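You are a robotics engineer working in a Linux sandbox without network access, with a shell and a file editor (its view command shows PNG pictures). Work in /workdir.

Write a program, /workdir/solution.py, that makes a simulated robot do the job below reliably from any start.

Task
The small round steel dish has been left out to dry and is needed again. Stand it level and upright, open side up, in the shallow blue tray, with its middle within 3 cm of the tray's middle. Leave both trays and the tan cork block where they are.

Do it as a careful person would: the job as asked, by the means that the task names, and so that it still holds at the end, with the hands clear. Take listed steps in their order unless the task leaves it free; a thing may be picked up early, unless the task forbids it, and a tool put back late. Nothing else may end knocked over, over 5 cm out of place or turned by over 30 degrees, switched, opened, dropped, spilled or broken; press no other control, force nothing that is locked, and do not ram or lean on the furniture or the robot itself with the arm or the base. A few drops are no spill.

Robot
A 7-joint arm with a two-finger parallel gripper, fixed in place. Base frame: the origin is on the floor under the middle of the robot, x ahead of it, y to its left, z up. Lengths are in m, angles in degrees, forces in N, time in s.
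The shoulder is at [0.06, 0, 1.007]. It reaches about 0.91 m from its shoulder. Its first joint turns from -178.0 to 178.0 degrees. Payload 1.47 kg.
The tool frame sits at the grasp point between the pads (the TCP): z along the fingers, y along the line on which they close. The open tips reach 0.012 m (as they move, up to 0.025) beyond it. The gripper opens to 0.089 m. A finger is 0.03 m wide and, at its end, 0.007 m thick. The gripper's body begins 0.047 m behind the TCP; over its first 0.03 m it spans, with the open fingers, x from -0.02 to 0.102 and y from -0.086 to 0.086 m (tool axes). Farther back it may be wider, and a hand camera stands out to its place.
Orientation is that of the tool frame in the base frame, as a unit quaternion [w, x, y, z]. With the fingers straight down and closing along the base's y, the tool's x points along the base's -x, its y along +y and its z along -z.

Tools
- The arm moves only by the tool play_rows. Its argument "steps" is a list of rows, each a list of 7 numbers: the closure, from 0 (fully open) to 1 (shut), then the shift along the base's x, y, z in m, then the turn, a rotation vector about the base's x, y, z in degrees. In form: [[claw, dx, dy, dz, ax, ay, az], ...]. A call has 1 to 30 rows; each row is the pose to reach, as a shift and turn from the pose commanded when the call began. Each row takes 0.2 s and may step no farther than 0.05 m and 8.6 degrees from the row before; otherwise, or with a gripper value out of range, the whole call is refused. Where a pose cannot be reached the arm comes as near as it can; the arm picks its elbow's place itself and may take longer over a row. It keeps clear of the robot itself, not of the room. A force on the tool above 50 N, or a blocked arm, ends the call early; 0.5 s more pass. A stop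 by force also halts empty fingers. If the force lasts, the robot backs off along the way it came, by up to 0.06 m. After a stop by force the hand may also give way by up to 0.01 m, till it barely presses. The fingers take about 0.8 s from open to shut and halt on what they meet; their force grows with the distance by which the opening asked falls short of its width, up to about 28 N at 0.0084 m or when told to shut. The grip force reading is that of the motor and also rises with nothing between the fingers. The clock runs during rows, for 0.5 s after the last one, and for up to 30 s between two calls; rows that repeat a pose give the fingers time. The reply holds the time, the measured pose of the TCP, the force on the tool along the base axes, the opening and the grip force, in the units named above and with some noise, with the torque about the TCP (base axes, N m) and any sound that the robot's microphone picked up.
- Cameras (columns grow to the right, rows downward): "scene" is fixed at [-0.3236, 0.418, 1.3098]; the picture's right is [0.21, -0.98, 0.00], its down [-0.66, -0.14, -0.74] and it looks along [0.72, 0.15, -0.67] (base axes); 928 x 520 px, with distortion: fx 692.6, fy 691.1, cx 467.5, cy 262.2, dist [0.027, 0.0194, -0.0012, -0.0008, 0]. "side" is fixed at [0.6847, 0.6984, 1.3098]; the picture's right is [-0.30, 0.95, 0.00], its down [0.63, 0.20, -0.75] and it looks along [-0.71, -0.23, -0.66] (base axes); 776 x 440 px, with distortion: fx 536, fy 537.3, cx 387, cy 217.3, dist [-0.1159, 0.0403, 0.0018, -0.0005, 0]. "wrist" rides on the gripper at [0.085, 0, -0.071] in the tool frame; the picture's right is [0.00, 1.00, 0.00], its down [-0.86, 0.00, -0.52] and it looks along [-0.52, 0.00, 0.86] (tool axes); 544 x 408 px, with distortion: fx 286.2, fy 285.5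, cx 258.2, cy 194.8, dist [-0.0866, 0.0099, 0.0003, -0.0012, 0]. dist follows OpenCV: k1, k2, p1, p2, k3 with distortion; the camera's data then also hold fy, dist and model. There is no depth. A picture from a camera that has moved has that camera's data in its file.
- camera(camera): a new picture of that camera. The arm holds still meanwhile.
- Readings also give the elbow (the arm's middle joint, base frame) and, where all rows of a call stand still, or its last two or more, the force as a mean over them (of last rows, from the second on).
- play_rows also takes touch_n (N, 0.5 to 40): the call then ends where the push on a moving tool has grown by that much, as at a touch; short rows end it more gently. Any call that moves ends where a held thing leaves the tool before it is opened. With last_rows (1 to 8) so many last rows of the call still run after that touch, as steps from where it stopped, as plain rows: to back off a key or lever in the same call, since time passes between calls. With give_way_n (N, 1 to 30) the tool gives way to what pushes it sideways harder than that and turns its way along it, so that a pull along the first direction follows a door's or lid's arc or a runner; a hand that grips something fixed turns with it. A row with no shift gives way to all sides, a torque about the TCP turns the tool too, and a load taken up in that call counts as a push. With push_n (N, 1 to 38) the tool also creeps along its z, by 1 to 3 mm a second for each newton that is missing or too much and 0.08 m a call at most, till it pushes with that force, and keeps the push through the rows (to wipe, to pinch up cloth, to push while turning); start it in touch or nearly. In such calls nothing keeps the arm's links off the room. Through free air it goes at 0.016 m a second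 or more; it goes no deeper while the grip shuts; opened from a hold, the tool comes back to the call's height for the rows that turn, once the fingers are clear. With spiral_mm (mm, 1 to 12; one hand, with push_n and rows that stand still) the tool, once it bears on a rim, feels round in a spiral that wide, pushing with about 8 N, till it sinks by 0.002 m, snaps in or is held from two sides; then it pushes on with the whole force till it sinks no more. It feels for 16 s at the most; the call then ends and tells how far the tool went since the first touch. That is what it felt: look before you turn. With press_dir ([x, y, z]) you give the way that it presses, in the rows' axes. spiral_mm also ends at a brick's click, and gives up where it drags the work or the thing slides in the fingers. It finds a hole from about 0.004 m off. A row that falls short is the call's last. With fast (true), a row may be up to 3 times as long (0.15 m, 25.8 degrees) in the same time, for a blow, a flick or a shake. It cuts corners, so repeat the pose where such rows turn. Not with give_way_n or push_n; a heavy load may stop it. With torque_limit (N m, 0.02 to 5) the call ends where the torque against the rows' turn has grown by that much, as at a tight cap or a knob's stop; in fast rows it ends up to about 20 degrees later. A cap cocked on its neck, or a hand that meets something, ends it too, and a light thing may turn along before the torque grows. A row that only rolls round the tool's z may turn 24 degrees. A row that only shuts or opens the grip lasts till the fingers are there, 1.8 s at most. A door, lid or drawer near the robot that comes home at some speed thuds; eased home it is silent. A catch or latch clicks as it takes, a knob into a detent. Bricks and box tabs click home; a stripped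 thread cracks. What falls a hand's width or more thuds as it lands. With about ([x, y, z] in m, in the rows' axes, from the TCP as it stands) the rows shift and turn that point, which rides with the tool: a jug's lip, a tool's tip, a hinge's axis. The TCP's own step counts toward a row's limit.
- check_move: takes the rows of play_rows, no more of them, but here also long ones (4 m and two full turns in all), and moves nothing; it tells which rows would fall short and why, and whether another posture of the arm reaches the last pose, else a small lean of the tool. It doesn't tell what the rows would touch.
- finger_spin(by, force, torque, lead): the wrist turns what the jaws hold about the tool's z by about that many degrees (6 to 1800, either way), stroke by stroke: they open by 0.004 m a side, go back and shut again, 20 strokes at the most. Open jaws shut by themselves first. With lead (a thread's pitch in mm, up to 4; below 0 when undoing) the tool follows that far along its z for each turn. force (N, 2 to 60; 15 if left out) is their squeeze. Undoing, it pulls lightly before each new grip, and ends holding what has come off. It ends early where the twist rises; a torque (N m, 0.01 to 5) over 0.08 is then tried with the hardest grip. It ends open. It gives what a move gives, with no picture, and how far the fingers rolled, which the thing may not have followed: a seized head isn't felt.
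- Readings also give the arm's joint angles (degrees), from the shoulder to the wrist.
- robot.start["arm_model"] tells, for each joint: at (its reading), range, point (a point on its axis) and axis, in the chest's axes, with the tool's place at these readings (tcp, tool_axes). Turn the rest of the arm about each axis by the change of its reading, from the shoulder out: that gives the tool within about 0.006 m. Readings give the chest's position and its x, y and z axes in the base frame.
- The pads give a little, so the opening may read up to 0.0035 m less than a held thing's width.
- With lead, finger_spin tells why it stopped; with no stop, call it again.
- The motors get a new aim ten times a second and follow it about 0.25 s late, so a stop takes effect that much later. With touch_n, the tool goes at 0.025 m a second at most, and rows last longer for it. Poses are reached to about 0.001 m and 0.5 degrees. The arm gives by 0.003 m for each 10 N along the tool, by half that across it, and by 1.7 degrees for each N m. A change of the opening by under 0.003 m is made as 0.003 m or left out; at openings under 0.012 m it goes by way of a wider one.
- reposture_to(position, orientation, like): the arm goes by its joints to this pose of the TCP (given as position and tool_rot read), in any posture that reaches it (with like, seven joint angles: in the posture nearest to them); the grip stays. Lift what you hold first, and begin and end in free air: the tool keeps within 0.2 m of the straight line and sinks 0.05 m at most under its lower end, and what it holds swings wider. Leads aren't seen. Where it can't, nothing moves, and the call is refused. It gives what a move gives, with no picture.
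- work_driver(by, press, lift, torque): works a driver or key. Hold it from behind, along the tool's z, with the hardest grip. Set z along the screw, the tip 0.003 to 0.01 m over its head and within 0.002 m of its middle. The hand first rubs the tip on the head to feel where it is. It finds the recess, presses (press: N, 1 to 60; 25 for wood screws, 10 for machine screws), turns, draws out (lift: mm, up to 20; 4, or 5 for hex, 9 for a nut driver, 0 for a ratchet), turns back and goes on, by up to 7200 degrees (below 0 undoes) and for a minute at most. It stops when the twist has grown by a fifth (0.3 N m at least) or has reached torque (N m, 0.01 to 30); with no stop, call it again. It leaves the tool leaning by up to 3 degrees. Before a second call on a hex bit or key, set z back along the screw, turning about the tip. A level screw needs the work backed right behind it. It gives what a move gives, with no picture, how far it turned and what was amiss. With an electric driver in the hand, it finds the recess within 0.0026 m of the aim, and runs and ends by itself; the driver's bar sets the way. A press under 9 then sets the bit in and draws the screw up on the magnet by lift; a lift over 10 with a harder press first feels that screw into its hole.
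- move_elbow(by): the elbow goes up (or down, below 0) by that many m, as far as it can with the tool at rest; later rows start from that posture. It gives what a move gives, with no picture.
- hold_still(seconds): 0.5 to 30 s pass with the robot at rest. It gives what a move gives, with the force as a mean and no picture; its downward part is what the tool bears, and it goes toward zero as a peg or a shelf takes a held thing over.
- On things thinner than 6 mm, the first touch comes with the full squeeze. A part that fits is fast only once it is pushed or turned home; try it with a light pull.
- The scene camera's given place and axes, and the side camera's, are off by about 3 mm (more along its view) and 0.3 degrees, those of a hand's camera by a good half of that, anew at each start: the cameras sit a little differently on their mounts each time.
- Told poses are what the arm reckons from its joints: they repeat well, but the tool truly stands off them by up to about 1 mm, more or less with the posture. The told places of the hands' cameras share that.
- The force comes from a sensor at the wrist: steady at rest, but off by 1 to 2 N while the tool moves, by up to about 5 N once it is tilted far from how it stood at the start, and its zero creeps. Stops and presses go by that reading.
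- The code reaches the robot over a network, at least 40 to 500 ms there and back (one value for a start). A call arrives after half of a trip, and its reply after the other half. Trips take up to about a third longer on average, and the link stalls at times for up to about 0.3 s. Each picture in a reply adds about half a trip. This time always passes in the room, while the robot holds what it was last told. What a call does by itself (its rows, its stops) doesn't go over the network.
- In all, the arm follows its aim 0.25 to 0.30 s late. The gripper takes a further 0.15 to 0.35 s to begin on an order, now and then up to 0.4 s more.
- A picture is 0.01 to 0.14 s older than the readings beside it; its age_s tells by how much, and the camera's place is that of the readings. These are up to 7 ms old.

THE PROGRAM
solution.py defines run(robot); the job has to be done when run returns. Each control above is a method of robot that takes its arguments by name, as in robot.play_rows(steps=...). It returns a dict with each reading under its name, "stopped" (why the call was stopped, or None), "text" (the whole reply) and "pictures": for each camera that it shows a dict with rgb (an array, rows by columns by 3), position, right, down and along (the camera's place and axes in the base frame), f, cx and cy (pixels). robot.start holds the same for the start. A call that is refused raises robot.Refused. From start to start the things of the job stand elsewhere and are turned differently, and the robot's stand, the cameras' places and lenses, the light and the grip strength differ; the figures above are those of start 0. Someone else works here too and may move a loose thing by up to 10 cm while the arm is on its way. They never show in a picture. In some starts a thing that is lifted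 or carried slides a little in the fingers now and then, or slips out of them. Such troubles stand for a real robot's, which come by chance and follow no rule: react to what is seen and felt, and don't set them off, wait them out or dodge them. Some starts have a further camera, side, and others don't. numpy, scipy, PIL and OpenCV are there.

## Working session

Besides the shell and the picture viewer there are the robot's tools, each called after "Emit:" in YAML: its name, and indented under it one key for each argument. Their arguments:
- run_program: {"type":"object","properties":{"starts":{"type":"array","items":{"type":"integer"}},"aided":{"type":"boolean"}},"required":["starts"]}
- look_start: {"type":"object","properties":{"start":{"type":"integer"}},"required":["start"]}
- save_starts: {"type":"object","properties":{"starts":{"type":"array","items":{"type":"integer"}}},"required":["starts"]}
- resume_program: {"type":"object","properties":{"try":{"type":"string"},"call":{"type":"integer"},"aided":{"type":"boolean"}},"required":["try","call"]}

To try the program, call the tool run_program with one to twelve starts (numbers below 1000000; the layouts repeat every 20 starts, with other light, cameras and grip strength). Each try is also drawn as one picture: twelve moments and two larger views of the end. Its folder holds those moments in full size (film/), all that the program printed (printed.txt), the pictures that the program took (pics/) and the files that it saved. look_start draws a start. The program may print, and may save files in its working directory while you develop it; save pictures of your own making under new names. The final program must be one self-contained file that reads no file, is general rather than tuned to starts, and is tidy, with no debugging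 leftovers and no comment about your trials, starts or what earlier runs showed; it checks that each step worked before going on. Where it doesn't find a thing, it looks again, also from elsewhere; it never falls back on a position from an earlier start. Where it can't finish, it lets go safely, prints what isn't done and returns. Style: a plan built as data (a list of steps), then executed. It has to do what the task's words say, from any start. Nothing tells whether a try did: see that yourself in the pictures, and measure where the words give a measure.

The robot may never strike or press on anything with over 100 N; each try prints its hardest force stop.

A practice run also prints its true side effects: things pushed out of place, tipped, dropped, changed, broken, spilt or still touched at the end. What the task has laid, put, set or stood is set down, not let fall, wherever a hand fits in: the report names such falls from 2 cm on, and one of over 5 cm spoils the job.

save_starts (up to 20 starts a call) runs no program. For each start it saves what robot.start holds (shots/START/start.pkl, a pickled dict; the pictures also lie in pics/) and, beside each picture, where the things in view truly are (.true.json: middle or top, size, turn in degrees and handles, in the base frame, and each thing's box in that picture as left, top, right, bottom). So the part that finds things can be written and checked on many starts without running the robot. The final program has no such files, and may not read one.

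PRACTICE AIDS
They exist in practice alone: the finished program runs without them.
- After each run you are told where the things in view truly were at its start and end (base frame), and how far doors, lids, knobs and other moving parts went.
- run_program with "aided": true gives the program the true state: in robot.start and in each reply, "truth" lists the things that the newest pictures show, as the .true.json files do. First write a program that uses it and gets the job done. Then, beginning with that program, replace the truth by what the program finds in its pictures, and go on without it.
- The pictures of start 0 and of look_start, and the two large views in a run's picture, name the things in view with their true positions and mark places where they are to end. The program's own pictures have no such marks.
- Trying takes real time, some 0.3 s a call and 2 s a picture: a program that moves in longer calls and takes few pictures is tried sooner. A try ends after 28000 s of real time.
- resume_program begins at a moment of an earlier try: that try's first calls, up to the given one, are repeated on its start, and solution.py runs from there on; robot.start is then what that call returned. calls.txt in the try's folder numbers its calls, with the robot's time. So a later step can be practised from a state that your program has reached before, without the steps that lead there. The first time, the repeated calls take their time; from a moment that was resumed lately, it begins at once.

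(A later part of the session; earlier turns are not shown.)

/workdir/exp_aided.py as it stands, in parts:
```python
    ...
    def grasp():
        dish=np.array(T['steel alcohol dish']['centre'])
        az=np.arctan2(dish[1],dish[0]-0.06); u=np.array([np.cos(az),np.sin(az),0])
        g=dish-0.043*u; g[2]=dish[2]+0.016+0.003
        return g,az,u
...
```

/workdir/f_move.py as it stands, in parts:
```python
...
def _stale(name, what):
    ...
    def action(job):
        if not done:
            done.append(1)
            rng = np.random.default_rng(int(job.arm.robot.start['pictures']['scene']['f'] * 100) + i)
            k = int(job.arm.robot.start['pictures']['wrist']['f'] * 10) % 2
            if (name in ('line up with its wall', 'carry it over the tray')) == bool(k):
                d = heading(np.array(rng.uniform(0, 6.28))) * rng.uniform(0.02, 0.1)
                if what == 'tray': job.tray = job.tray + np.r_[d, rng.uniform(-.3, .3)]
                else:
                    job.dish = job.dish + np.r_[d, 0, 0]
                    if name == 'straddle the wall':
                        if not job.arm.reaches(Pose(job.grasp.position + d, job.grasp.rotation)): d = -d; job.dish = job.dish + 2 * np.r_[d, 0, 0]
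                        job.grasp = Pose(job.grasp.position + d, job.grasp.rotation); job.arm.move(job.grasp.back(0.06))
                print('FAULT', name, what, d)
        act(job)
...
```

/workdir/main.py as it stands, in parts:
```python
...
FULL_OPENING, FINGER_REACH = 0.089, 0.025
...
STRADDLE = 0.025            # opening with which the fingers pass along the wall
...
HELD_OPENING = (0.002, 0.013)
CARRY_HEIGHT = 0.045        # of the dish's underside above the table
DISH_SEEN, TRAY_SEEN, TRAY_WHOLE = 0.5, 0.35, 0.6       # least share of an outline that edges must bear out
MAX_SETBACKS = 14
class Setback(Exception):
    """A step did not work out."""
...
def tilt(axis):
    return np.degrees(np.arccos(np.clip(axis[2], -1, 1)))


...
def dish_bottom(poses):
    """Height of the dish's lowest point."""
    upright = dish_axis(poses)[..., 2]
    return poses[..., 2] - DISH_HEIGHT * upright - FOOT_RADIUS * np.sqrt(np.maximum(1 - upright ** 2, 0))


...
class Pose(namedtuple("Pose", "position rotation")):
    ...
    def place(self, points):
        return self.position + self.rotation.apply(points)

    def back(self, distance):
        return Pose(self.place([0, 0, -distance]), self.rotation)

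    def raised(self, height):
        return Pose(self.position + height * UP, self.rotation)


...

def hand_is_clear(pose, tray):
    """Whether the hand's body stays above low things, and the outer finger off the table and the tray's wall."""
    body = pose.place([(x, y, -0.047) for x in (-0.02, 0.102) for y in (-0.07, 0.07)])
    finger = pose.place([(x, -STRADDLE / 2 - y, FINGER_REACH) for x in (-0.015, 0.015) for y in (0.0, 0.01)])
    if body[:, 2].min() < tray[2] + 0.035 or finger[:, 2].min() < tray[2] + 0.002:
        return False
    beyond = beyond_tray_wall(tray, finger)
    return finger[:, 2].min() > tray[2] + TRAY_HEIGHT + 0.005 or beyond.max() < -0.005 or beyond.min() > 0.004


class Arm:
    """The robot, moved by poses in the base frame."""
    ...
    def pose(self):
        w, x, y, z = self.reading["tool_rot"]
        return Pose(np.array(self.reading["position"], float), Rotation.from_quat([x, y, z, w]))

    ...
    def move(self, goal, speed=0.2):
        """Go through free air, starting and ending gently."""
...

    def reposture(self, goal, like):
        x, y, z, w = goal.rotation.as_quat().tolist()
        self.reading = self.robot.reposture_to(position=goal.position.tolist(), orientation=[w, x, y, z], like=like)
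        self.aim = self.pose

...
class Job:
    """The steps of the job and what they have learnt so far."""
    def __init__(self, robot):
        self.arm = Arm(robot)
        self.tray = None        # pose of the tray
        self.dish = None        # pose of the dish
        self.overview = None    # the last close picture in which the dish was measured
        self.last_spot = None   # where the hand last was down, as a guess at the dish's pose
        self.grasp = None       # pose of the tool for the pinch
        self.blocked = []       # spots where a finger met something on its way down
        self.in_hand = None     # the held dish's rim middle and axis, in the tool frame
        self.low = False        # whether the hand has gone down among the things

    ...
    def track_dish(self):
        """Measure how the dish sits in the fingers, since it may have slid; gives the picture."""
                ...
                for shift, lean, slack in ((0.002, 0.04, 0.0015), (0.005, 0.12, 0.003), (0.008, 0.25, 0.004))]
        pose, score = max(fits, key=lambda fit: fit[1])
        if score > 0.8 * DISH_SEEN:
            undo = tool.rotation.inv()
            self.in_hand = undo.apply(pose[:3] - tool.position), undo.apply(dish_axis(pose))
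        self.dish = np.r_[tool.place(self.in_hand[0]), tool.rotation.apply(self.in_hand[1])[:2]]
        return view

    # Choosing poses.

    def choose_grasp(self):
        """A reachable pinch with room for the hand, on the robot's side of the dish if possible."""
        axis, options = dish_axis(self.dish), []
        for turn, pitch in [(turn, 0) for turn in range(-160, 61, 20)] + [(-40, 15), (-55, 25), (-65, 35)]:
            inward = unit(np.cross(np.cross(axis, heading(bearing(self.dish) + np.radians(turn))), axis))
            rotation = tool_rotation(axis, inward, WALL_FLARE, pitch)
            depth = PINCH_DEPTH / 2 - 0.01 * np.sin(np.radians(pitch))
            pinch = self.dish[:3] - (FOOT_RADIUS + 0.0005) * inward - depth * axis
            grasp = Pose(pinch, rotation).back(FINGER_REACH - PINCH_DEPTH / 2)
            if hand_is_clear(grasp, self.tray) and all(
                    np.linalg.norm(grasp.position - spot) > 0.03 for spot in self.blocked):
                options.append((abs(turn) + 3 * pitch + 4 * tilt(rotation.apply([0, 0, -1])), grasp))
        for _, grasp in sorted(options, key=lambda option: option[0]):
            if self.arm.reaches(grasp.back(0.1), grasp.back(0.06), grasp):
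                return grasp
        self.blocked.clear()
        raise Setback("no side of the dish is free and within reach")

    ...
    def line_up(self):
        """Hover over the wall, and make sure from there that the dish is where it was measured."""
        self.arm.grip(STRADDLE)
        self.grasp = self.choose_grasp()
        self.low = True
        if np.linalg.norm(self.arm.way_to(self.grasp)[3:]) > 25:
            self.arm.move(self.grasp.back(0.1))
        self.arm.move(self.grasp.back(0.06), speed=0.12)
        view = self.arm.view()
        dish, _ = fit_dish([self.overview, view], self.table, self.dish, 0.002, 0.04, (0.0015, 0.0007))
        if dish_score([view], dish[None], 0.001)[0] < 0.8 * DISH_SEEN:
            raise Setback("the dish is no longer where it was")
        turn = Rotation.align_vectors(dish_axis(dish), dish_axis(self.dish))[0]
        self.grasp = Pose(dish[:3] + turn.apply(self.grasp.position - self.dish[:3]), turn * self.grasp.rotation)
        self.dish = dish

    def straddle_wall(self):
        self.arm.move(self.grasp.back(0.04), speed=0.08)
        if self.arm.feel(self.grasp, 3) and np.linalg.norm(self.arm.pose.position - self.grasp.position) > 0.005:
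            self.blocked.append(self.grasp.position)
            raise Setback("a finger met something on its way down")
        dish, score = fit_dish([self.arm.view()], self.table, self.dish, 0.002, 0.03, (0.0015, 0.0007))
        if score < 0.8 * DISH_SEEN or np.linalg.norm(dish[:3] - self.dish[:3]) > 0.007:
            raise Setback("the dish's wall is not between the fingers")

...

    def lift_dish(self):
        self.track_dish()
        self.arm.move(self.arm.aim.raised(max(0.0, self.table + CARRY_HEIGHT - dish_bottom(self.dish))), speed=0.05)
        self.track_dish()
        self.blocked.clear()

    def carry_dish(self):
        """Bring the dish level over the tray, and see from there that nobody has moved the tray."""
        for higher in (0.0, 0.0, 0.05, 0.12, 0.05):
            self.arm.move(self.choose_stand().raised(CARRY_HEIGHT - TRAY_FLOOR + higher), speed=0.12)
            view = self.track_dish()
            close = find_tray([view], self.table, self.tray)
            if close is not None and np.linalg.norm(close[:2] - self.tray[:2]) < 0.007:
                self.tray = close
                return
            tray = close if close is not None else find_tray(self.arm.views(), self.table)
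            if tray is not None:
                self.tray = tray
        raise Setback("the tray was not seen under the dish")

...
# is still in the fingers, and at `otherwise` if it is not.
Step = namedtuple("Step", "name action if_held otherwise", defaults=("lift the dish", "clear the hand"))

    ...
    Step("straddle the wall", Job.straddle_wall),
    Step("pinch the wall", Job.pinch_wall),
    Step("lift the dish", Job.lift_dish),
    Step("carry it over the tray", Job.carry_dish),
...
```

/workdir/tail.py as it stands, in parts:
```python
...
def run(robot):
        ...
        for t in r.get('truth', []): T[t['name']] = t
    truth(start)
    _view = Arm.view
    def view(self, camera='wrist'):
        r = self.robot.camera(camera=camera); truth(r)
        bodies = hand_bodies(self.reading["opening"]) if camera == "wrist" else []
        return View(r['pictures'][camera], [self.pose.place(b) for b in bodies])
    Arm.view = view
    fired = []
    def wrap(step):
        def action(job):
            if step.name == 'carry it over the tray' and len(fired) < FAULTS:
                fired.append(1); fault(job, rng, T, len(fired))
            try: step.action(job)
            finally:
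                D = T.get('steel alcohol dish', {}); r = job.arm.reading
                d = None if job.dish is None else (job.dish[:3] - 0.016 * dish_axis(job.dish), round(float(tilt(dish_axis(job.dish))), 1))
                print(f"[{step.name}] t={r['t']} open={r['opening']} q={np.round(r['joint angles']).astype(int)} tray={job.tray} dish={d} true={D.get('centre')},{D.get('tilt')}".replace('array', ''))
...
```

Emit:
run_program:
  starts: [30,31,32,33,34,35,36,37]
  aided: true

```text
start 30: the program ran to its end; ended at 107 s after 72 calls; force stops 0; side effects: none; picture: runs/011_start30/film.png
truly, at the start (base frame, m): steel alcohol dish middle [0.608, 0.354, 0.742], turned -45.0 degrees; board tray top [0.34, 0.565, 0.702], turned 69.0 degrees; cork sanding block middle [0.635, 0.284, 0.715], turned -45.0 degrees; grey scrap tray middle [0.629, 0.29, 0.712], turned -45.0 degrees
truly, at the end (base frame, m): steel alcohol dish middle [0.339, 0.565, 0.718], turned -14.0 degrees; board tray top [0.34, 0.565, 0.702], turned 69.0 degrees; blue board tray middle [0.34, 0.565, 0.712], turned 69.0 degrees; empty red can middle [0.291, 0.792, 0.768], turned -87.0 degrees; white backlight panel middle [0.453, 0.773, 0.713], turned -83.0 degrees; small ivory phone shell middle [0.479, 0.764, 0.709], turned -50.0 degrees; half-peeled display middle [0.451, 0.81, 0.712], turned -77.0 degrees; white tablet back cover middle [0.43, 0.815, 0.707], turned -44.0 degrees; black phone back cover middle [0.524, 0.761, 0.702], turned -7.0 degrees; grey scrap tray middle [0.629, 0.29, 0.712], turned -45.0 degrees; cork sanding block middle [0.635, 0.284, 0.715], turned -45.0 degrees
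truly, parts that move: foil tape tail turns from 0 (shut) to 100 (open) degrees: -0.2 at the start, -0.2 to -0.2 on the way, -0.2 at the end; foil tape tail turns from 0 (shut) to 100 (open) degrees: 0.2 at the start, 0.2 to 0.2 on the way, 0.2 at the end; curved tweezers arm turns from 0 (shut) to 4 (open) degrees: -0 at the start, -0 to -0 on the way, -0 at the end; pliers handle turns from 0 (shut) to 38 (open) degrees: 0 at the start, 0 to 0 on the way, 0 at the end; straight tweezers arm turns from 0 (shut) to 4 (open) degrees: -0 at the start, -0 to -0 on the way, -0 at the end

start 31: the program ran to its end; ended at 74 s after 71 calls; force stops 0; side effects: none; picture: runs/011_start31/film.png
truly, at the start (base frame, m): steel alcohol dish middle [0.23, 0.63, 0.742], turned 0.0 degrees; board tray top [0.043, 0.59, 0.702], turned 172.0 degrees; blue board tray middle [0.043, 0.59, 0.712], turned 172.0 degrees; empty red can middle [-0.304, 0.716, 0.768], turned -42.0 degrees
truly, at the end (base frame, m): steel alcohol dish middle [0.042, 0.589, 0.718], turned 46.0 degrees; board tray top [0.043, 0.59, 0.702], turned 172.0 degrees; blue board tray middle [0.043, 0.59, 0.712], turned 172.0 degrees; grey scrap tray middle [0.287, 0.601, 0.712], turned 0.0 degrees; cork sanding block middle [0.297, 0.6, 0.715], turned 0.0 degrees; small ivory phone shell middle [-0.151, 0.829, 0.709], turned -5.0 degrees; white backlight panel middle [-0.176, 0.817, 0.713], turned -38.0 degrees; black phone back cover middle [-0.117, 0.859, 0.702], turned 38.0 degrees; empty red can middle [-0.304, 0.716, 0.768], turned -42.0 degrees; half-peeled display middle [-0.204, 0.842, 0.712], turned -32.0 degrees

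start 32: the program ran to its end; ended at 131 s after 93 calls; force stops 0; side effects: none; picture: runs/011_start32/film.png
truly, at the start (base frame, m): steel alcohol dish middle [0.28, 0.63, 0.742], turned 0.0 degrees; board tray top [0.035, 0.615, 0.702], turned -56.0 degrees; cork sanding block middle [0.348, 0.6, 0.715], turned 0.0 degrees; grey scrap tray middle [0.34, 0.6, 0.712], turned 0.0 degrees; blue board tray middle [0.035, 0.615, 0.712], turned -56.0 degrees
truly, at the end (base frame, m): steel alcohol dish middle [0.034, 0.615, 0.718], turned 111.0 degrees; board tray top [0.035, 0.615, 0.702], turned -56.0 degrees; blue board tray middle [0.035, 0.615, 0.712], turned -56.0 degrees; grey scrap tray middle [0.34, 0.6, 0.712], turned 0.0 degrees; white backlight panel middle [-0.126, 0.817, 0.713], turned -38.0 degrees; small ivory phone shell middle [-0.101, 0.829, 0.709], turned -5.0 degrees; empty red can middle [-0.254, 0.716, 0.768], turned -42.0 degrees; cork sanding block middle [0.365, 0.594, 0.715], turned -6.0 degrees; black phone back cover middle [-0.067, 0.859, 0.702], turned 38.0 degrees; half-peeled display middle [-0.154, 0.842, 0.712], turned -32.0 degrees; white tablet back cover middle [-0.172, 0.831, 0.707], turned 1.0 degrees; near board catch middle [0.243, 0.927, 0.953], slid to -0.0 (shut 0.0, open 0.001)
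truly, parts that move: near board catch slides from 0 (shut) to 1 (open) mm: -0 at the start, -0 to -0 on the way, -0 at the end; foil tape tail turns from 0 (shut) to 100 (open) degrees: -0.2 at the start, -0.2 to -0.2 on the way, -0.2 at the end; foil tape tail turns from 0 (shut) to 100 (open) degrees: 0.2 at the start, 0.2 to 0.2 on the way, 0.2 at the end; curved tweezers arm turns from 0 (shut) to 4 (open) degrees: -0 at the start, -0 to -0 on the way, -0 at the end; pliers handle turns from 0 (shut) to 38 (open) degrees: 0 at the start, 0 to 0 on the way, 0 at the end; foil tape tail turns from 0 (shut) to 100 (open) degrees: -0.2 at the start, -0.2 to -0.2 on the way, -0.2 at the end

start 33: the program ran to its end; ended at 261 s after 208 calls; force stops 0; side effects: scrap tray was pushed out of place; sanding block was pushed out of place; picture: runs/011_start33/film.png
truly, at the start (base frame, m): steel alcohol dish middle [0.23, 0.68, 0.742], turned 0.0 degrees; board tray top [0.034, 0.543, 0.702], turned -149.0 degrees
truly, at the end (base frame, m): steel alcohol dish middle [0.008, 0.548, 0.742], turned 96.0 degrees; board tray top [0.013, 0.557, 0.702], turned -146.0 degrees; grey scrap tray middle [0.042, 0.571, 0.736], turned 57.0 degrees; blue board tray middle [0.013, 0.557, 0.712], turned -146.0 degrees; cork sanding block middle [0.033, 0.625, 0.739], turned 59.0 degrees; empty red can middle [-0.304, 0.766, 0.768], turned -42.0 degrees; white backlight panel middle [-0.176, 0.867, 0.713], turned -38.0 degrees; small ivory phone shell middle [-0.151, 0.879, 0.709], turned -5.0 degrees; black phone back cover middle [-0.117, 0.909, 0.702], turned 38.0 degrees
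truly, parts that move: foil tape tail turns from 0 (shut) to 100 (open) degrees: -0.2 at the start, -0.2 to -0.2 on the way, -0.2 at the end; foil tape tail turns from 0 (shut) to 100 (open) degrees: 0.2 at the start, 0.2 to 0.2 on the way, 0.2 at the end; curved tweezers arm turns from 0 (shut) to 4 (open) degrees: -0 at the start, -0 to -0 on the way, -0 at the end; pliers handle turns from 0 (shut) to 38 (open) degrees: 0 at the start, 0 to 0 on the way, 0 at the end; foil tape tail turns from 0 (shut) to 100 (open) degrees: -0.2 at the start, -0.2 to -0.2 on the way, -0.2 at the end

start 34: the program ran to its end; ended at 78 s after 72 calls; force stops 0; side effects: none; picture: runs/011_start34/film.png
truly, at the start (base frame, m): steel alcohol dish middle [0.608, 0.283, 0.742], turned -45.0 degrees; board tray top [0.287, 0.42, 0.702], turned 29.0 degrees; blue board tray middle [0.287, 0.42, 0.712], turned 29.0 degrees; empty red can middle [0.291, 0.722, 0.768], turned -87.0 degrees
truly, at the end (base frame, m): steel alcohol dish middle [0.286, 0.42, 0.718], turned -20.0 degrees; board tray top [0.287, 0.42, 0.702], turned 29.0 degrees; blue board tray middle [0.287, 0.42, 0.712], turned 29.0 degrees; empty red can middle [0.291, 0.722, 0.768], turned -87.0 degrees; white backlight panel middle [0.453, 0.703, 0.713], turned -83.0 degrees; small ivory phone shell middle [0.479, 0.693, 0.709], turned -50.0 degrees; grey scrap tray middle [0.629, 0.22, 0.712], turned -45.0 degrees; cork sanding block middle [0.641, 0.205, 0.715], turned -49.0 degrees
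truly, parts that move: foil tape tail turns from 0 (shut) to 100 (open) degrees: -0.2 at the start, -0.2 to -0.2 on the way, -0.2 at the end; foil tape tail turns from 0 (shut) to 100 (open) degrees: 0.2 at the start, 0.2 to 0.2 on the way, 0.2 at the end; curved tweezers arm turns from 0 (shut) to 4 (open) degrees: -0 at the start, -0 to -0 on the way, -0 at the end; pliers handle turns from 0 (shut) to 38 (open) degrees: 0 at the start, 0 to 0 on the way, 0 at the end

start 35: the program ran to its end; ended at 92 s after 71 calls; force stops 0; side effects: none; picture: runs/011_start35/film.png
truly, at the start (base frame, m): steel alcohol dish middle [0.28, 0.68, 0.742], turned 0.0 degrees; board tray top [0.071, 0.525, 0.702], turned 122.0 degrees; blue board tray middle [0.071, 0.525, 0.712], turned 122.0 degrees; cork sanding block middle [0.348, 0.65, 0.715], turned 0.0 degrees; grey scrap tray middle [0.34, 0.65, 0.712], turned 0.0 degrees
truly, at the end (base frame, m): steel alcohol dish middle [0.071, 0.525, 0.718], turned 24.0 degrees; board tray top [0.071, 0.525, 0.702], turned 122.0 degrees; blue board tray middle [0.071, 0.525, 0.712], turned 122.0 degrees; grey scrap tray middle [0.34, 0.65, 0.712], turned 0.0 degrees; cork sanding block middle [0.351, 0.644, 0.715], turned 5.0 degrees

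start 36: the program ran to its end; ended at 75 s after 70 calls; force stops 0; side effects: none; picture: runs/011_start36/film.png
truly, at the start (base frame, m): steel alcohol dish middle [0.18, 0.73, 0.742], turned 0.0 degrees; board tray top [0.007, 0.72, 0.702], turned 28.0 degrees; cork sanding block middle [0.248, 0.7, 0.715], turned 0.0 degrees; grey scrap tray middle [0.24, 0.7, 0.712], turned 0.0 degrees
truly, at the end (base frame, m): steel alcohol dish middle [0.007, 0.719, 0.718], turned 4.0 degrees; board tray top [0.007, 0.72, 0.702], turned 28.0 degrees; blue board tray middle [0.007, 0.72, 0.712], turned 28.0 degrees; grey scrap tray middle [0.24, 0.7, 0.712], turned 0.0 degrees; cork sanding block middle [0.248, 0.7, 0.715], turned 0.0 degrees; small ivory phone shell middle [-0.201, 0.929, 0.709], turned -5.0 degrees; white backlight panel middle [-0.226, 0.917, 0.713], turned -38.0 degrees; black phone back cover middle [-0.167, 0.959, 0.702], turned 38.0 degrees; empty red can middle [-0.354, 0.816, 0.768], turned -42.0 degrees; half-peeled display middle [-0.254, 0.942, 0.712], turned -32.0 degrees; white tablet back cover middle [-0.272, 0.931, 0.707], turned 1.0 degrees; foil tape strip middle [0.171, 1.035, 0.952], turned -16.0 degrees; charging board middle [0.152, 1.057, 0.954], turned -16.0 degrees; foil tape tail middle [0.176, 1.054, 0.952], turned to -0.2 degrees (shut 0.0, open 100.0); pliers handle middle [0.041, 1.089, 0.963], turned to 0.0 degrees (shut 0.0, open 38.0); stripped phone frame middle [0.212, 1.04, 0.953], turned -16.0 degrees
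truly, parts that move: pliers handle turns from 0 (shut) to 38 (open) degrees: 0 at the start, 0 to 0 on the way, 0 at the end; foil tape tail turns from 0 (shut) to 100 (open) degrees: -0.2 at the start, -0.2 to -0.2 on the way, -0.2 at the end; foil tape tail turns from 0 (shut) to 100 (open) degrees: -0.2 at the start, -0.2 to -0.2 on the way, -0.2 at the end; foil tape tail turns from 0 (shut) to 100 (open) degrees: 0.2 at the start, 0.2 to 0.2 on the way, 0.2 at the end; curved tweezers arm turns from 0 (shut) to 4 (open) degrees: -0 at the start, -0 to -0 on the way, -0 at the end

start 37: the program ran to its end; ended at 73 s after 70 calls; force stops 0; side effects: none; picture: runs/011_start37/film.png
truly, at the start (base frame, m): steel alcohol dish middle [0.28, 0.68, 0.742], turned 0.0 degrees; board tray top [0.11, 0.615, 0.702], turned -115.0 degrees; blue board tray middle [0.11, 0.615, 0.712], turned -115.0 degrees; cork sanding block middle [0.348, 0.65, 0.715], turned 0.0 degrees; grey scrap tray middle [0.34, 0.65, 0.712], turned 0.0 degrees
truly, at the end (base frame, m): steel alcohol dish middle [0.109, 0.615, 0.718], turned 19.0 degrees; board tray top [0.11, 0.615, 0.702], turned -115.0 degrees; blue board tray middle [0.11, 0.615, 0.712], turned -115.0 degrees; grey scrap tray middle [0.34, 0.65, 0.712], turned 0.0 degrees; cork sanding block middle [0.348, 0.65, 0.715], turned 0.0 degrees; small ivory phone shell middle [-0.101, 0.879, 0.709], turned -5.0 degrees; white backlight panel middle [-0.126, 0.867, 0.713], turned -38.0 degrees; empty red can middle [-0.254, 0.766, 0.768], turned -42.0 degrees; black phone back cover middle [-0.067, 0.909, 0.702], turned 38.0 degrees
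truly, parts that move: foil tape tail turns from 0 (shut) to 100 (open) degrees: -0.2 at the start, -0.2 to -0.2 on the way, -0.2 at the end; foil tape tail turns from 0 (shut) to 100 (open) degrees: 0.2 at the start, 0.2 to 0.2 on the way, 0.2 at the end; curved tweezers arm turns from 0 (shut) to 4 (open) degrees: -0 at the start, -0 to -0 on the way, -0 at the end; pliers handle turns from 0 (shut) to 38 (open) degrees: 0 at the start, 0 to 0 on the way, 0 at the end
```

```bash
cd /workdir && sed 's/q=.*tray=/tray=/' runs/011_start33/out.txt | cut -c1-190 | head -48; for s in 30 32 34 35; do echo == $s; grep 'Could\|FAULT\|find the dish\|stands' runs/011_start$s/out.txt | sed 's/open=.*dish=/dish=/' | cut -c1-160; done
```

```text
[ready the arm] t=0.0 open=0.0889 tray=None dish=None true=[0.23, 0.68, 0.742],3
[clear the hand] t=0.0 open=0.0889 tray=None dish=None true=[0.23, 0.68, 0.742],3
[find the blue tray] t=5.4 open=0.0889 tray=[0.0304 0.5408 0.7009 0.5456] dish=None true=[0.23, 0.68, 0.742],3
[find the dish] t=15.0 open=0.0889 tray=[0.0304 0.5408 0.7009 0.5456] dish=(([0.2286, 0.6796, 0.7408]), 2.9) true=[0.23, 0.68, 0.742],3
[line up with its wall] t=20.9 open=0.0247 tray=[0.0304 0.5408 0.7009 0.5456] dish=(([0.2284, 0.6794, 0.7416]), 3.0) true=[0.23, 0.68, 0.742],3
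FAULT straddle the wall dish [0.0199 0.0201 0.    ]
[straddle the wall] t=28.1 open=0.0247 tray=[0.0304 0.5408 0.7009 0.5456] dish=(([0.2483, 0.6995, 0.7416]), 3.0) true=[0.24, 0.68, 0.729],20
Could not straddle the wall: the dish's wall is not between the fingers.
[clear the hand] t=35.0 open=0.0889 tray=[0.0304 0.5408 0.7009 0.5456] dish=(([0.2483, 0.6995, 0.7416]), 3.0) true=[0.24, 0.68, 0.729],20
[find the blue tray] t=43.9 open=0.0889 tray=[0.0305 0.541  0.7009 0.5449] dish=(([0.2483, 0.6995, 0.7416]), 3.0) true=[0.24, 0.68, 0.729],20
[find the dish] t=51.4 open=0.0889 tray=[0.0305 0.541  0.7009 0.5449] dish=(([0.2361, 0.6779, 0.7298]), 18.4) true=[0.24, 0.68, 0.729],20
[line up with its wall] t=59.2 open=0.0247 tray=[0.0305 0.541  0.7009 0.5449] dish=(([0.2363, 0.6788, 0.7309]), 20.4) true=[0.24, 0.68, 0.729],20
[straddle the wall] t=64.2 open=0.0247 tray=[0.0305 0.541  0.7009 0.5449] dish=(([0.2363, 0.6788, 0.7309]), 20.4) true=[0.24, 0.68, 0.729],20
Could not straddle the wall: a finger met something on its way down.
[clear the hand] t=70.3 open=0.0885 tray=[0.0305 0.541  0.7009 0.5449] dish=(([0.2363, 0.6788, 0.7309]), 20.4) true=[0.24, 0.68, 0.729],20
[find the blue tray] t=75.3 open=0.0885 tray=[0.0306 0.5408 0.7009 0.5438] dish=(([0.2363, 0.6788, 0.7309]), 20.4) true=[0.24, 0.681, 0.729],20
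[find the dish] t=82.8 open=0.0885 tray=[0.0306 0.5408 0.7009 0.5438] dish=(([0.2362, 0.6786, 0.7299]), 18.4) true=[0.24, 0.681, 0.729],20
[line up with its wall] t=93.0 open=0.0251 tray=[0.0306 0.5408 0.7009 0.5438] dish=(([0.2391, 0.6809, 0.7291]), 20.4) true=[0.24, 0.681, 0.729],20
[straddle the wall] t=98.6 open=0.0251 tray=[0.0306 0.5408 0.7009 0.5438] dish=(([0.2391, 0.6809, 0.7291]), 20.4) true=[0.24, 0.681, 0.729],20
[pinch the wall] t=105.4 open=0.0076 tray=[0.0306 0.5408 0.7009 0.5438] dish=(([0.2391, 0.6809, 0.7291]), 20.4) true=[0.24, 0.681, 0.729],20
[lift the dish] t=108.8 open=0.0076 tray=[0.0306 0.5408 0.7009 0.5438] dish=(([0.2392, 0.6799, 0.7722]), 20.0) true=[0.239, 0.68, 0.772],19
[carry it over the tray] t=114.5 open=0.0076 tray=[0.0276 0.5385 0.7009 0.5507] dish=(([0.0294, 0.5395, 0.763 ]), 2.1) true=[0.031, 0.54, 0.763],2
FAULT set it down tray [-0.0233  0.0114  0.    ]
[set it down] t=119.0 open=0.0065 tray=[0.0043 0.5498 0.7009 0.6518] dish=(([0.0035, 0.5484, 0.7479]), 2.4) true=[0.005, 0.549, 0.748],2
Could not set it down: the dish did not come down on the tray's floor.
[lift the dish] t=122.5 open=0.0065 tray=[0.0043 0.5498 0.7009 0.6518] dish=(([0.0048, 0.5482, 0.7625]), 2.9) true=[0.006, 0.549, 0.763],3
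[carry it over the tray] t=128.1 open=0.0065 tray=[0.0106 0.5568 0.7009 0.5963] dish=(([0.0106, 0.5558, 0.7613]), 0.4) true=[0.012, 0.556, 0.762],1
[set it down] t=133.1 open=0.0065 tray=[0.0106 0.5568 0.7009 0.5963] dish=(([0.0119, 0.5576, 0.7415]), 0.2) true=[0.013, 0.558, 0.742],1
Could not set it down: the dish did not come down on the tray's floor.
[lift the dish] t=136.7 open=0.0065 tray=[0.0106 0.5568 0.7009 0.5963] dish=(([0.0115, 0.5563, 0.7626]), 0.8) true=[0.013, 0.557, 0.763],1
[carry it over the tray] t=139.3 open=0.0065 tray=[0.0104 0.5565 0.7009 0.5916] dish=(([0.0102, 0.5559, 0.7613]), 0.5) true=[0.011, 0.556, 0.762],1
[set it down] t=144.1 open=0.0065 tray=[0.0104 0.5565 0.7009 0.5916] dish=(([0.0112, 0.5578, 0.7408]), 0.8) true=[0.012, 0.558, 0.742],0
Could not set it down: the dish did not come down on the tray's floor.
[lift the dish] t=147.5 open=0.0065 tray=[0.0104 0.5565 0.7009 0.5916] dish=(([0.0103, 0.5569, 0.7629]), 0.1) true=[0.012, 0.558, 0.763],0
[carry it over the tray] t=150.1 open=0.0065 tray=[0.0111 0.5566 0.7009 0.5883] dish=(([0.0111, 0.556 , 0.7623]), 0.1) true=[0.012, 0.557, 0.763],0
[set it down] t=154.8 open=0.0065 tray=[0.0111 0.5566 0.7009 0.5883] dish=(([0.0112, 0.5574, 0.7406]), 0.6) true=[0.012, 0.557, 0.742],0
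Could not set it down: the dish did not come down on the tray's floor.
[lift the dish] t=158.5 open=0.0065 tray=[0.0111 0.5566 0.7009 0.5883] dish=(([0.0114, 0.5557, 0.7629]), 0.1) true=[0.013, 0.556, 0.763],0
[carry it over the tray] t=160.9 open=0.0065 tray=[0.0108 0.5564 0.7009 0.5872] dish=(([0.0116, 0.5561, 0.7614]), 0.2) true=[0.013, 0.556, 0.762],0
[set it down] t=165.7 open=0.0065 tray=[0.0108 0.5564 0.7009 0.5872] dish=(([0.0108, 0.5571, 0.7404]), 0.7) true=[0.012, 0.557, 0.742],0
Could not set it down: the dish did not come down on the tray's floor.
[lift the dish] t=169.2 open=0.0065 tray=[0.0108 0.5564 0.7009 0.5872] dish=(([0.011 , 0.5556, 0.7633]), 0.1) true=[0.012, 0.556, 0.763],0
[carry it over the tray] t=171.7 open=0.0065 tray=[0.0107 0.5566 0.7009 0.5919] dish=(([0.0114, 0.5561, 0.7613]), 0.3) true=[0.012, 0.556, 0.762],0
[set it down] t=176.2 open=0.0065 tray=[0.0107 0.5566 0.7009 0.5919] dish=(([0.0112, 0.556 , 0.7412]), 0.2) true=[0.012, 0.556, 0.742],0
Could not set it down: the dish did not come down on the tray's floor.
[lift the dish] t=179.7 open=0.0065 tray=[0.0107 0.5566 0.7009 0.5919] dish=(([0.0108, 0.5555, 0.7627]), 0.1) true=[0.012, 0.556, 0.763],0
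[carry it over the tray] t=182.2 open=0.0065 tray=[0.0105 0.5566 0.7009 0.5917] dish=(([0.0104, 0.5569, 0.7622]), 0.1) true=[0.012, 0.557, 0.763],0
[set it down] t=186.7 open=0.0065 tray=[0.0105 0.5566 0.7009 0.5917] dish=(([0.0114, 0.5576, 0.7406]), 0.3) true=[0.012, 0.558, 0.742],0
== 30
[find the dish] t=20.0 dish=(([0.6069, 0.3535, 0.7413]), 2.7) true=[0.608, 0.354, 0.742],3
FAULT straddle the wall dish [0.0351 0.0369 0.    ]
Could not straddle the wall: the dish's wall is not between the fingers.
[find the dish] t=54.1 dish=(([0.6059, 0.3587, 0.7392]), 11.4) true=[0.608, 0.359, 0.739],12
FAULT set it down tray [0.0972 0.0109 0.    ]
Could not set it down: the dish did not come down on the tray's floor.
The dish stands in the blue tray, 2 mm from its middle, level within 2 degrees.
== 32
[find the dish] t=14.5 dish=(([0.2807, 0.6309, 0.7438]), 3.1) true=[0.28, 0.63, 0.742],3
FAULT straddle the wall dish [ 0.0494 -0.0148  0.    ]
Could not straddle the wall: the dish's wall is not between the fingers.
[find the dish] t=47.1 dish=(([0.2873, 0.6304, 0.732 ]), 19.0) true=[0.288, 0.631, 0.729],20
Could not straddle the wall: a finger met something on its way down.
[find the dish] t=77.6 dish=(([0.2866, 0.6302, 0.7335]), 19.9) true=[0.288, 0.631, 0.729],20
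FAULT set it down tray [0.0117 0.0396 0.    ]
Could not set it down: the dish did not come down on the tray's floor.
The dish stands in the blue tray, 0 mm from its middle, level within 2 degrees.
== 34
[find the dish] t=10.5 dish=(([0.6099, 0.2845, 0.7413]), 3.7) true=[0.608, 0.283, 0.742],3
FAULT straddle the wall dish [0.0351 0.0369 0.    ]
Could not straddle the wall: a finger met something on its way down.
[find the dish] t=36.1 dish=(([0.5987, 0.2826, 0.7292]), 21.9) true=[0.598, 0.281, 0.73],22
FAULT set it down tray [0.0972 0.0109 0.    ]
Could not set it down: the dish did not come down on the tray's floor.
The dish stands in the blue tray, 1 mm from its middle, level within 2 degrees.
== 35
[find the dish] t=13.6 dish=(([0.2806, 0.6804, 0.7421]), 3.9) true=[0.28, 0.68, 0.742],3
FAULT straddle the wall dish [0.0351 0.0369 0.    ]
Could not straddle the wall: a finger met something on its way down.
[find the dish] t=42.8 dish=(([0.2879, 0.6721, 0.7349]), 27.0) true=[0.288, 0.673, 0.734],27
FAULT set it down tray [0.0972 0.0109 0.    ]
Could not set it down: the dish did not come down on the tray's floor.
The dish stands in the blue tray, 0 mm from its middle, level within 1 degrees.
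```

View /workdir/runs/011_start33/film.png

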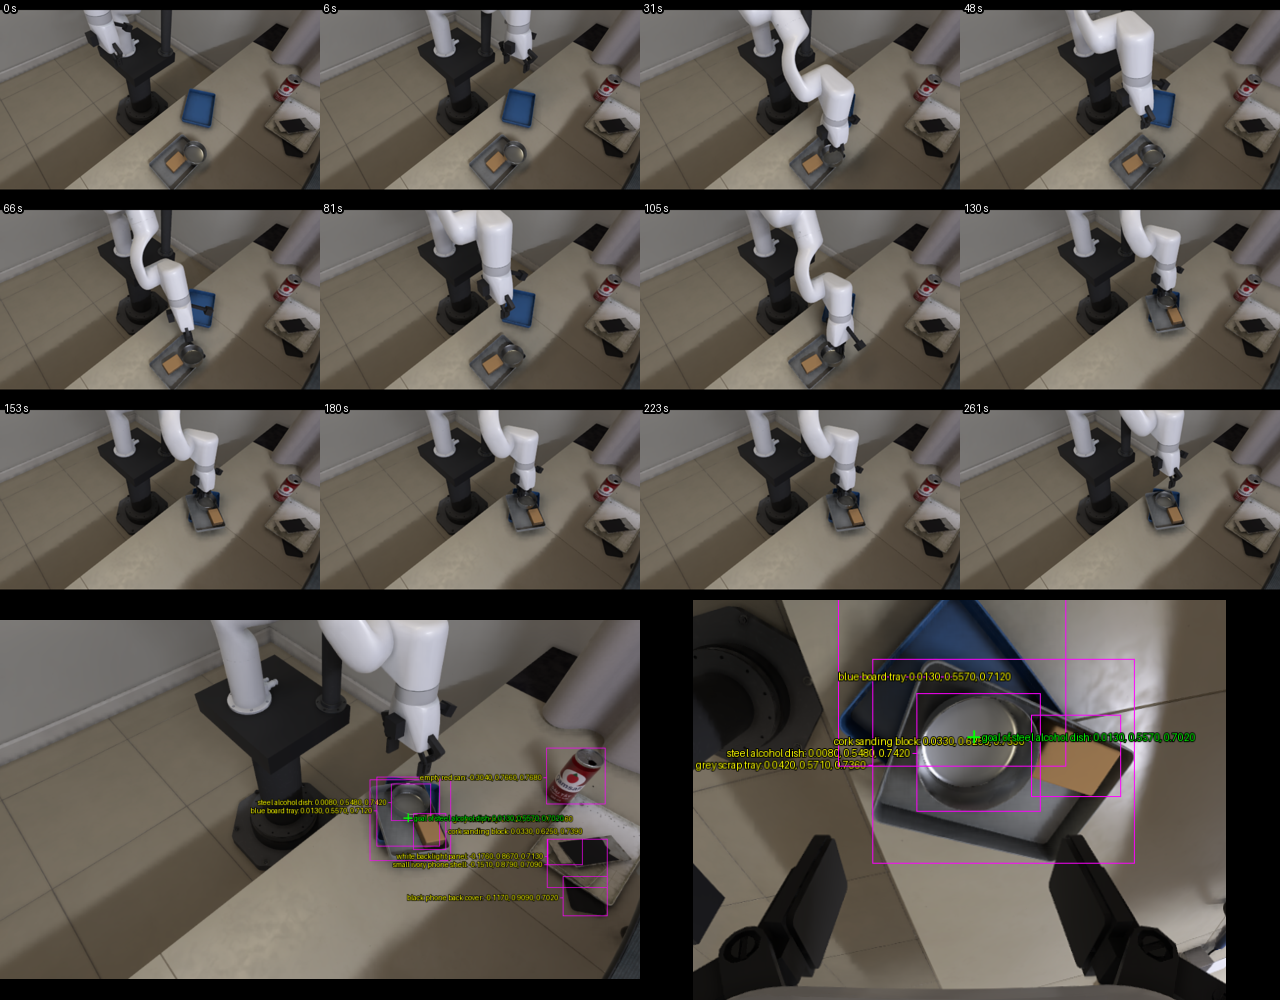

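```bash
cd /workdir && grep -h '^\[pinch' runs/0*/out.txt | sed 's/.*open=\([0-9.]*\).*/\1/' | sort | uniq -c; python - <<'E'
s=open('main.py').read()
s=s.replace('''CARRY_HEIGHT = 0.045        # of the dish's underside above the table
''','''LOW_THINGS = 0.032          # height under which a finger may meet a tray's wall or the cork
CARRY_HEIGHT = 0.045        # of the dish's underside above the table
DISH_WEIGHT = 0.65          # in newtons
''')
s=s.replace('''def hand_is_clear(pose, tray):''','''def outer_tip(pose):
    """Corners of the tip of the finger that stays outside the dish."""
    return pose.place([(x, -STRADDLE / 2 - y, FINGER_REACH) for x in (-0.015, 0.015) for y in (0.0, 0.01)])


def hand_is_clear(pose, tray):''')
s=s.replace('''    finger = pose.place([(x, -STRADDLE / 2 - y, FINGER_REACH) for x in (-0.015, 0.015) for y in (0.0, 0.01)])
    if body''','''    finger = outer_tip(pose)
    if body''')
s=s.replace('''    def reposture(self, goal, like):''','''    def load(self):
        """The downward force on the tool at rest."""
        self.reading = self.robot.hold_still(seconds=0.5)
        return -self.reading["wrist_force"][2]

    def reposture(self, goal, like):''')
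s=s.replace('''        self.blocked = []       # spots where a finger met something on its way down
''','''        self.blocked = []       # spots where the fingers met something other than the dish
        self.tare = 0.0         # load on the empty hand, turned as for the pinch
''')
s=s.replace('''        """A reachable pinch with room for the hand, on the robot's side of the dish if possible."""''','''        """A reachable pinch with room for the hand: above low things and on the robot's side if possible."""''')
s=s.replace('''                options.append((abs(turn) + 3 * pitch + 4 * tilt(rotation.apply([0, 0, -1])), grasp))''','''                sunk = 1000 * max(0.0, self.table + LOW_THINGS - outer_tip(grasp)[:, 2].min())
                options.append((abs(turn) + 3 * pitch + 4 * tilt(rotation.apply([0, 0, -1])) + 15 * sunk, grasp))''')
s=s.replace("grasp.back(0.1), grasp.back(0.06), grasp","grasp.back(0.1), grasp.back(0.045), grasp")
s=s.replace('''        self.arm.move(self.grasp.back(0.06), speed=0.12)
        view = self.arm.view()''','''        self.arm.move(self.grasp.back(0.045), speed=0.12)
        self.tare = self.arm.load()
        view = self.arm.view()''')
s=s.replace('''        self.arm.move(self.grasp.back(0.04), speed=0.08)
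        if self.arm.feel''','''        self.arm.move(self.grasp.back(0.035), speed=0.08)
        if self.arm.feel''')
s=s.replace('''    # Choosing poses.
''','''    def raise_dish(self):
        """Take the held dish straight up, if it is not yet above the low things."""
        self.track_dish()
        missing = self.table + CARRY_HEIGHT - dish_bottom(self.dish)
        if missing > 0.003:
            self.arm.move(self.arm.aim.raised(missing), speed=0.05)

    # Choosing poses.
''')
a=s.index('    def lift_dish'); b=s.index('        for higher in')
s=s[:a]+'''    def lift_dish(self):
        self.raise_dish()
        if self.arm.load() - self.tare > 1.6 * DISH_WEIGHT:
            self.blocked.append(self.grasp.position)
            raise Setback("something else came up with the dish")
        self.blocked.clear()

    def carry_dish(self):
        """Bring the dish level over the tray, and see from there that nobody has moved the tray."""
        self.raise_dish()
'''+s[b:]
s=s.replace('''defaults=("lift the dish", "clear the hand"))''','''defaults=("carry it over the tray", "clear the hand"))''')
s=s.replace('''    Step("pinch the wall", Job.pinch_wall),
    Step("lift the dish", Job.lift_dish),''','''    Step("pinch the wall", Job.pinch_wall),
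    Step("lift the dish", Job.lift_dish, if_held="clear the hand"),''')
open('main.py','w').write(s)
t=open('tail.py').read()
t=t.replace("    fired = []\n","""    _load = Arm.load
    def load(self):
        r = _load(self); print('LOAD', r, self.reading['wrist_force'], self.reading['torque'], self.reading['gripper_force']); return r
    Arm.load = load
    fired = []
""")
open('tail.py','w').write(t)
E
sed -i 's/job.grasp.back(0.06)/job.grasp.back(0.045)/' f_move.py
cat main.py tail.py f_move.py > solution.py; python -c "import solution"
```

```text
      2 0.006
      3 0.0061
      4 0.0063
      6 0.0064
     24 0.0065
      1 0.0072
      1 0.0076
```

Emit:
run_program:
  starts: [32,33,38,39]
  aided: true

```text
start 32: the program ran to its end; ended at 108 s after 78 calls; force stops 0; side effects: none; picture: runs/012_start32/film.png
truly, at the start (base frame, m): steel alcohol dish middle [0.28, 0.63, 0.742], turned 0.0 degrees; board tray top [0.035, 0.615, 0.702], turned -56.0 degrees; cork sanding block middle [0.348, 0.6, 0.715], turned 0.0 degrees; grey scrap tray middle [0.34, 0.6, 0.712], turned 0.0 degrees; blue board tray middle [0.035, 0.615, 0.712], turned -56.0 degrees
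truly, at the end (base frame, m): steel alcohol dish middle [0.035, 0.614, 0.718], turned -20.0 degrees; board tray top [0.035, 0.615, 0.702], turned -56.0 degrees; blue board tray middle [0.035, 0.615, 0.712], turned -56.0 degrees; grey scrap tray middle [0.34, 0.6, 0.712], turned 0.0 degrees; cork sanding block middle [0.348, 0.6, 0.715], turned 0.0 degrees; white backlight panel middle [-0.126, 0.817, 0.713], turned -38.0 degrees; small ivory phone shell middle [-0.101, 0.829, 0.709], turned -5.0 degrees; empty red can middle [-0.254, 0.716, 0.768], turned -42.0 degrees; black phone back cover middle [-0.067, 0.859, 0.702], turned 38.0 degrees; half-peeled display middle [-0.154, 0.842, 0.712], turned -32.0 degrees; white tablet back cover middle [-0.172, 0.831, 0.707], turned 1.0 degrees; near board catch middle [0.243, 0.927, 0.953], slid to -0.0 (shut 0.0, open 0.001)
truly, parts that move: near board catch slides from 0 (shut) to 1 (open) mm: -0 at the start, -0 to -0 on the way, -0 at the end; foil tape tail turns from 0 (shut) to 100 (open) degrees: -0.2 at the start, -0.2 to -0.2 on the way, -0.2 at the end; foil tape tail turns from 0 (shut) to 100 (open) degrees: 0.2 at the start, 0.2 to 0.2 on the way, 0.2 at the end; curved tweezers arm turns from 0 (shut) to 4 (open) degrees: -0 at the start, -0 to -0 on the way, -0 at the end; pliers handle turns from 0 (shut) to 38 (open) degrees: 0 at the start, 0 to 0 on the way, 0 at the end

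start 33: the program ran to its end; ended at 176 s after 123 calls; force stops 0; side effects: none; picture: runs/012_start33/film.png
truly, at the start (base frame, m): steel alcohol dish middle [0.23, 0.68, 0.742], turned 0.0 degrees; board tray top [0.034, 0.543, 0.702], turned -149.0 degrees
truly, at the end (base frame, m): steel alcohol dish middle [0.034, 0.543, 0.718], turned 116.0 degrees; board tray top [0.034, 0.544, 0.702], turned -149.0 degrees; blue board tray middle [0.034, 0.544, 0.712], turned -149.0 degrees; grey scrap tray middle [0.29, 0.65, 0.712], turned 0.0 degrees; cork sanding block middle [0.315, 0.647, 0.715], turned -12.0 degrees; empty red can middle [-0.304, 0.766, 0.768], turned -42.0 degrees
truly, parts that move: foil tape tail turns from 0 (shut) to 100 (open) degrees: -0.2 at the start, -0.2 to -0.2 on the way, -0.2 at the end; foil tape tail turns from 0 (shut) to 100 (open) degrees: 0.2 at the start, 0.2 to 0.2 on the way, 0.2 at the end; curved tweezers arm turns from 0 (shut) to 4 (open) degrees: -0 at the start, -0 to -0 on the way, -0 at the end; pliers handle turns from 0 (shut) to 38 (open) degrees: 0 at the start, 0 to 0 on the way, 0 at the end

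start 38: the program ran to its end; ended at 106 s after 76 calls; force stops 0; side effects: none; picture: runs/012_start38/film.png
truly, at the start (base frame, m): steel alcohol dish middle [0.28, 0.68, 0.742], turned 0.0 degrees; board tray top [0.081, 0.492, 0.702], turned -179.0 degrees; blue board tray middle [0.081, 0.492, 0.712], turned -179.0 degrees; cork sanding block middle [0.348, 0.65, 0.715], turned 0.0 degrees; grey scrap tray middle [0.34, 0.65, 0.712], turned 0.0 degrees
truly, at the end (base frame, m): steel alcohol dish middle [0.081, 0.492, 0.718], turned -78.0 degrees; board tray top [0.081, 0.492, 0.702], turned -179.0 degrees; blue board tray middle [0.081, 0.492, 0.712], turned -179.0 degrees; grey scrap tray middle [0.338, 0.651, 0.712], turned 0.0 degrees; cork sanding block middle [0.349, 0.651, 0.715], turned -1.0 degrees
truly, parts that move: foil tape tail turns from 0 (shut) to 100 (open) degrees: -0.2 at the start, -0.2 to -0.2 on the way, -0.2 at the end; foil tape tail turns from 0 (shut) to 100 (open) degrees: 0.2 at the start, 0.2 to 0.2 on the way, 0.2 at the end; curved tweezers arm turns from 0 (shut) to 4 (open) degrees: -0 at the start, -0 to -0 on the way, -0 at the end; pliers handle turns from 0 (shut) to 38 (open) degrees: 0 at the start, 0 to 0 on the way, 0 at the end

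start 39: the program ran to its end; ended at 94 s after 73 calls; force stops 0; side effects: none; picture: runs/012_start39/film.png
truly, at the start (base frame, m): steel alcohol dish middle [0.644, 0.248, 0.742], turned -45.0 degrees; board tray top [0.231, 0.453, 0.702], turned -75.0 degrees; blue board tray middle [0.231, 0.453, 0.712], turned -75.0 degrees
truly, at the end (base frame, m): steel alcohol dish middle [0.229, 0.451, 0.718], turned -17.0 degrees; board tray top [0.23, 0.453, 0.702], turned -75.0 degrees; blue board tray middle [0.23, 0.453, 0.712], turned -75.0 degrees; empty red can middle [0.327, 0.686, 0.768], turned -87.0 degrees; white backlight panel middle [0.489, 0.667, 0.713], turned -83.0 degrees; small ivory phone shell middle [0.514, 0.658, 0.709], turned -50.0 degrees; white tablet back cover middle [0.466, 0.709, 0.707], turned -44.0 degrees; half-peeled display middle [0.486, 0.704, 0.712], turned -77.0 degrees
truly, parts that move: near board catch slides from 0 (shut) to 1 (open) mm: -0 at the start, -0 to -0 on the way, -0 at the end; foil tape tail turns from 0 (shut) to 100 (open) degrees: -0.2 at the start, -0.2 to -0.2 on the way, -0.2 at the end; foil tape tail turns from 0 (shut) to 100 (open) degrees: 0.2 at the start, 0.2 to 0.2 on the way, 0.2 at the end; curved tweezers arm turns from 0 (shut) to 4 (open) degrees: -0 at the start, -0 to -0 on the way, -0 at the end; pliers handle turns from 0 (shut) to 38 (open) degrees: 0 at the start, 0 to 0 on the way, 0 at the end
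```

```bash
cd /workdir && for s in 32 33 38 39; do echo == $s; grep 'Could\|FAULT\|find the dish\|stands\|LOAD\|pinch' runs/012_start$s/out.txt | sed 's/q=.*dish=/dish=/' | cut -c1-160; done; grep -l 'pinch.*open=0.0072' runs/0*/out.txt
```

```text
== 32
[find the dish] t=15.2 open=0.0889 dish=(([0.281 , 0.631 , 0.7429]), 3.6) true=[0.28, 0.63, 0.742],3
LOAD -0.1 [-0.1, -0.1, 0.1] [0.01, -0.01, 0.0] 0.1
FAULT straddle the wall dish [ 0.0494 -0.0148  0.    ]
Could not straddle the wall: the dish's wall is not between the fingers.
[find the dish] t=55.4 open=0.0889 dish=(([0.2806, 0.6307, 0.7438]), 3.1) true=[0.28, 0.63, 0.742],3
LOAD -0.0 [-0.1, -0.1, 0.0] [0.01, -0.03, 0.01] 0.0
[pinch the wall] t=72.2 open=0.0065 dish=(([0.2801, 0.6309, 0.7441]), 2.7) true=[0.28, 0.63, 0.742],3
LOAD 0.8 [-0.4, -0.1, -0.8] [-0.01, -0.08, -0.01] 27.3
FAULT set it down tray [0.0117 0.0396 0.    ]
Could not set it down: the dish did not come down on the tray's floor.
The dish stands in the blue tray, 1 mm from its middle, level within 2 degrees.
== 33
[find the dish] t=15.4 open=0.0889 dish=(([0.2283, 0.6794, 0.7414]), 2.8) true=[0.23, 0.68, 0.742],3
LOAD 0.2 [-0.1, 0.0, -0.2] [0.01, -0.01, -0.01] 0.0
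FAULT straddle the wall dish [0.0199 0.0201 0.    ]
Could not straddle the wall: the dish's wall is not between the fingers.
[find the dish] t=53.4 open=0.0889 dish=(([0.2355, 0.6754, 0.7335]), 18.7) true=[0.24, 0.677, 0.729],19
LOAD -0.1 [-0.3, 0.1, 0.1] [-0.01, -0.04, -0.02] 0.1
[pinch the wall] t=73.8 open=0.0065 dish=(([0.2394, 0.6762, 0.7266]), 17.4) true=[0.24, 0.677, 0.729],19
LOAD 0.6 [-0.1, -0.1, -0.6] [0.05, 0.0, -0.02] 26.9
FAULT set it down tray [-0.0233  0.0114  0.    ]
Could not check the result: the dish was not seen standing level in the middle of the tray.
[find the dish] t=140.4 open=0.0889 dish=(([0.0078, 0.5524, 0.7182]), 0.4) true=[0.01, 0.554, 0.718],0
LOAD -0.2 [0.0, 0.0, 0.2] [0.0, 0.0, -0.01] 0.1
[pinch the wall] t=155.3 open=0.0061 dish=(([0.0082, 0.5527, 0.7179]), 0.4) true=[0.01, 0.554, 0.718],0
LOAD 0.5 [0.0, -0.2, -0.5] [0.01, 0.01, -0.01] 26.1
The dish stands in the blue tray, 1 mm from its middle, level within 1 degrees.
== 38
[find the dish] t=14.4 open=0.0888 dish=(([0.2792, 0.6792, 0.741 ]), 3.4) true=[0.28, 0.68, 0.742],3
LOAD -0.0 [-0.2, 0.0, 0.0] [0.01, -0.03, -0.01] 0.0
FAULT straddle the wall dish [-0.0095 -0.0199  0.    ]
[pinch the wall] t=30.6 open=0.0 dish=(([0.2696, 0.6596, 0.7413]), 3.4) true=[0.284, 0.687, 0.741],18
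Could not pinch the wall: the fingers shut to 0.0 m, which is not the dish's wall.
[find the dish] t=51.5 open=0.0888 dish=(([0.2828, 0.6858, 0.7402]), 17.0) true=[0.284, 0.687, 0.741],18
LOAD -0.0 [-0.2, -0.3, 0.0] [0.04, -0.04, 0.0] 0.0
[pinch the wall] t=68.8 open=0.0064 dish=(([0.2831, 0.686 , 0.7406]), 17.9) true=[0.284, 0.687, 0.741],18
LOAD 0.8 [-0.3, -0.3, -0.8] [0.03, -0.07, -0.01] 27.6
FAULT set it down tray [ 0.0099 -0.0481  0.    ]
Could not set it down: the dish did not come down on the tray's floor.
The dish stands in the blue tray, 1 mm from its middle, level within 2 degrees.
== 39
[find the dish] t=13.4 open=0.0889 dish=(([0.6418, 0.2481, 0.7432]), 3.3) true=[0.644, 0.248, 0.742],3
LOAD 0.3 [-0.2, 0.1, -0.3] [-0.01, -0.04, 0.0] 0.1
FAULT straddle the wall dish [0.0351 0.0369 0.    ]
Could not straddle the wall: the dish's wall is not between the fingers.
[find the dish] t=45.6 open=0.0889 dish=(([0.6418, 0.248 , 0.7429]), 3.3) true=[0.644, 0.248, 0.742],3
LOAD 0.3 [-0.4, 0.2, -0.3] [-0.03, -0.07, -0.01] 0.1
[pinch the wall] t=58.9 open=0.0062 dish=(([0.6418, 0.2478, 0.7431]), 3.2) true=[0.644, 0.248, 0.742],3
LOAD 1.0 [-0.2, 0.0, -1.0] [-0.02, -0.02, 0.0] 27.1
FAULT set it down tray [0.0972 0.0109 0.    ]
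Could not set it down: the dish did not come down on the tray's floor.
The dish stands in the blue tray, 1 mm from its middle, level within 1 degrees.
runs/007_start22/out.txt
```

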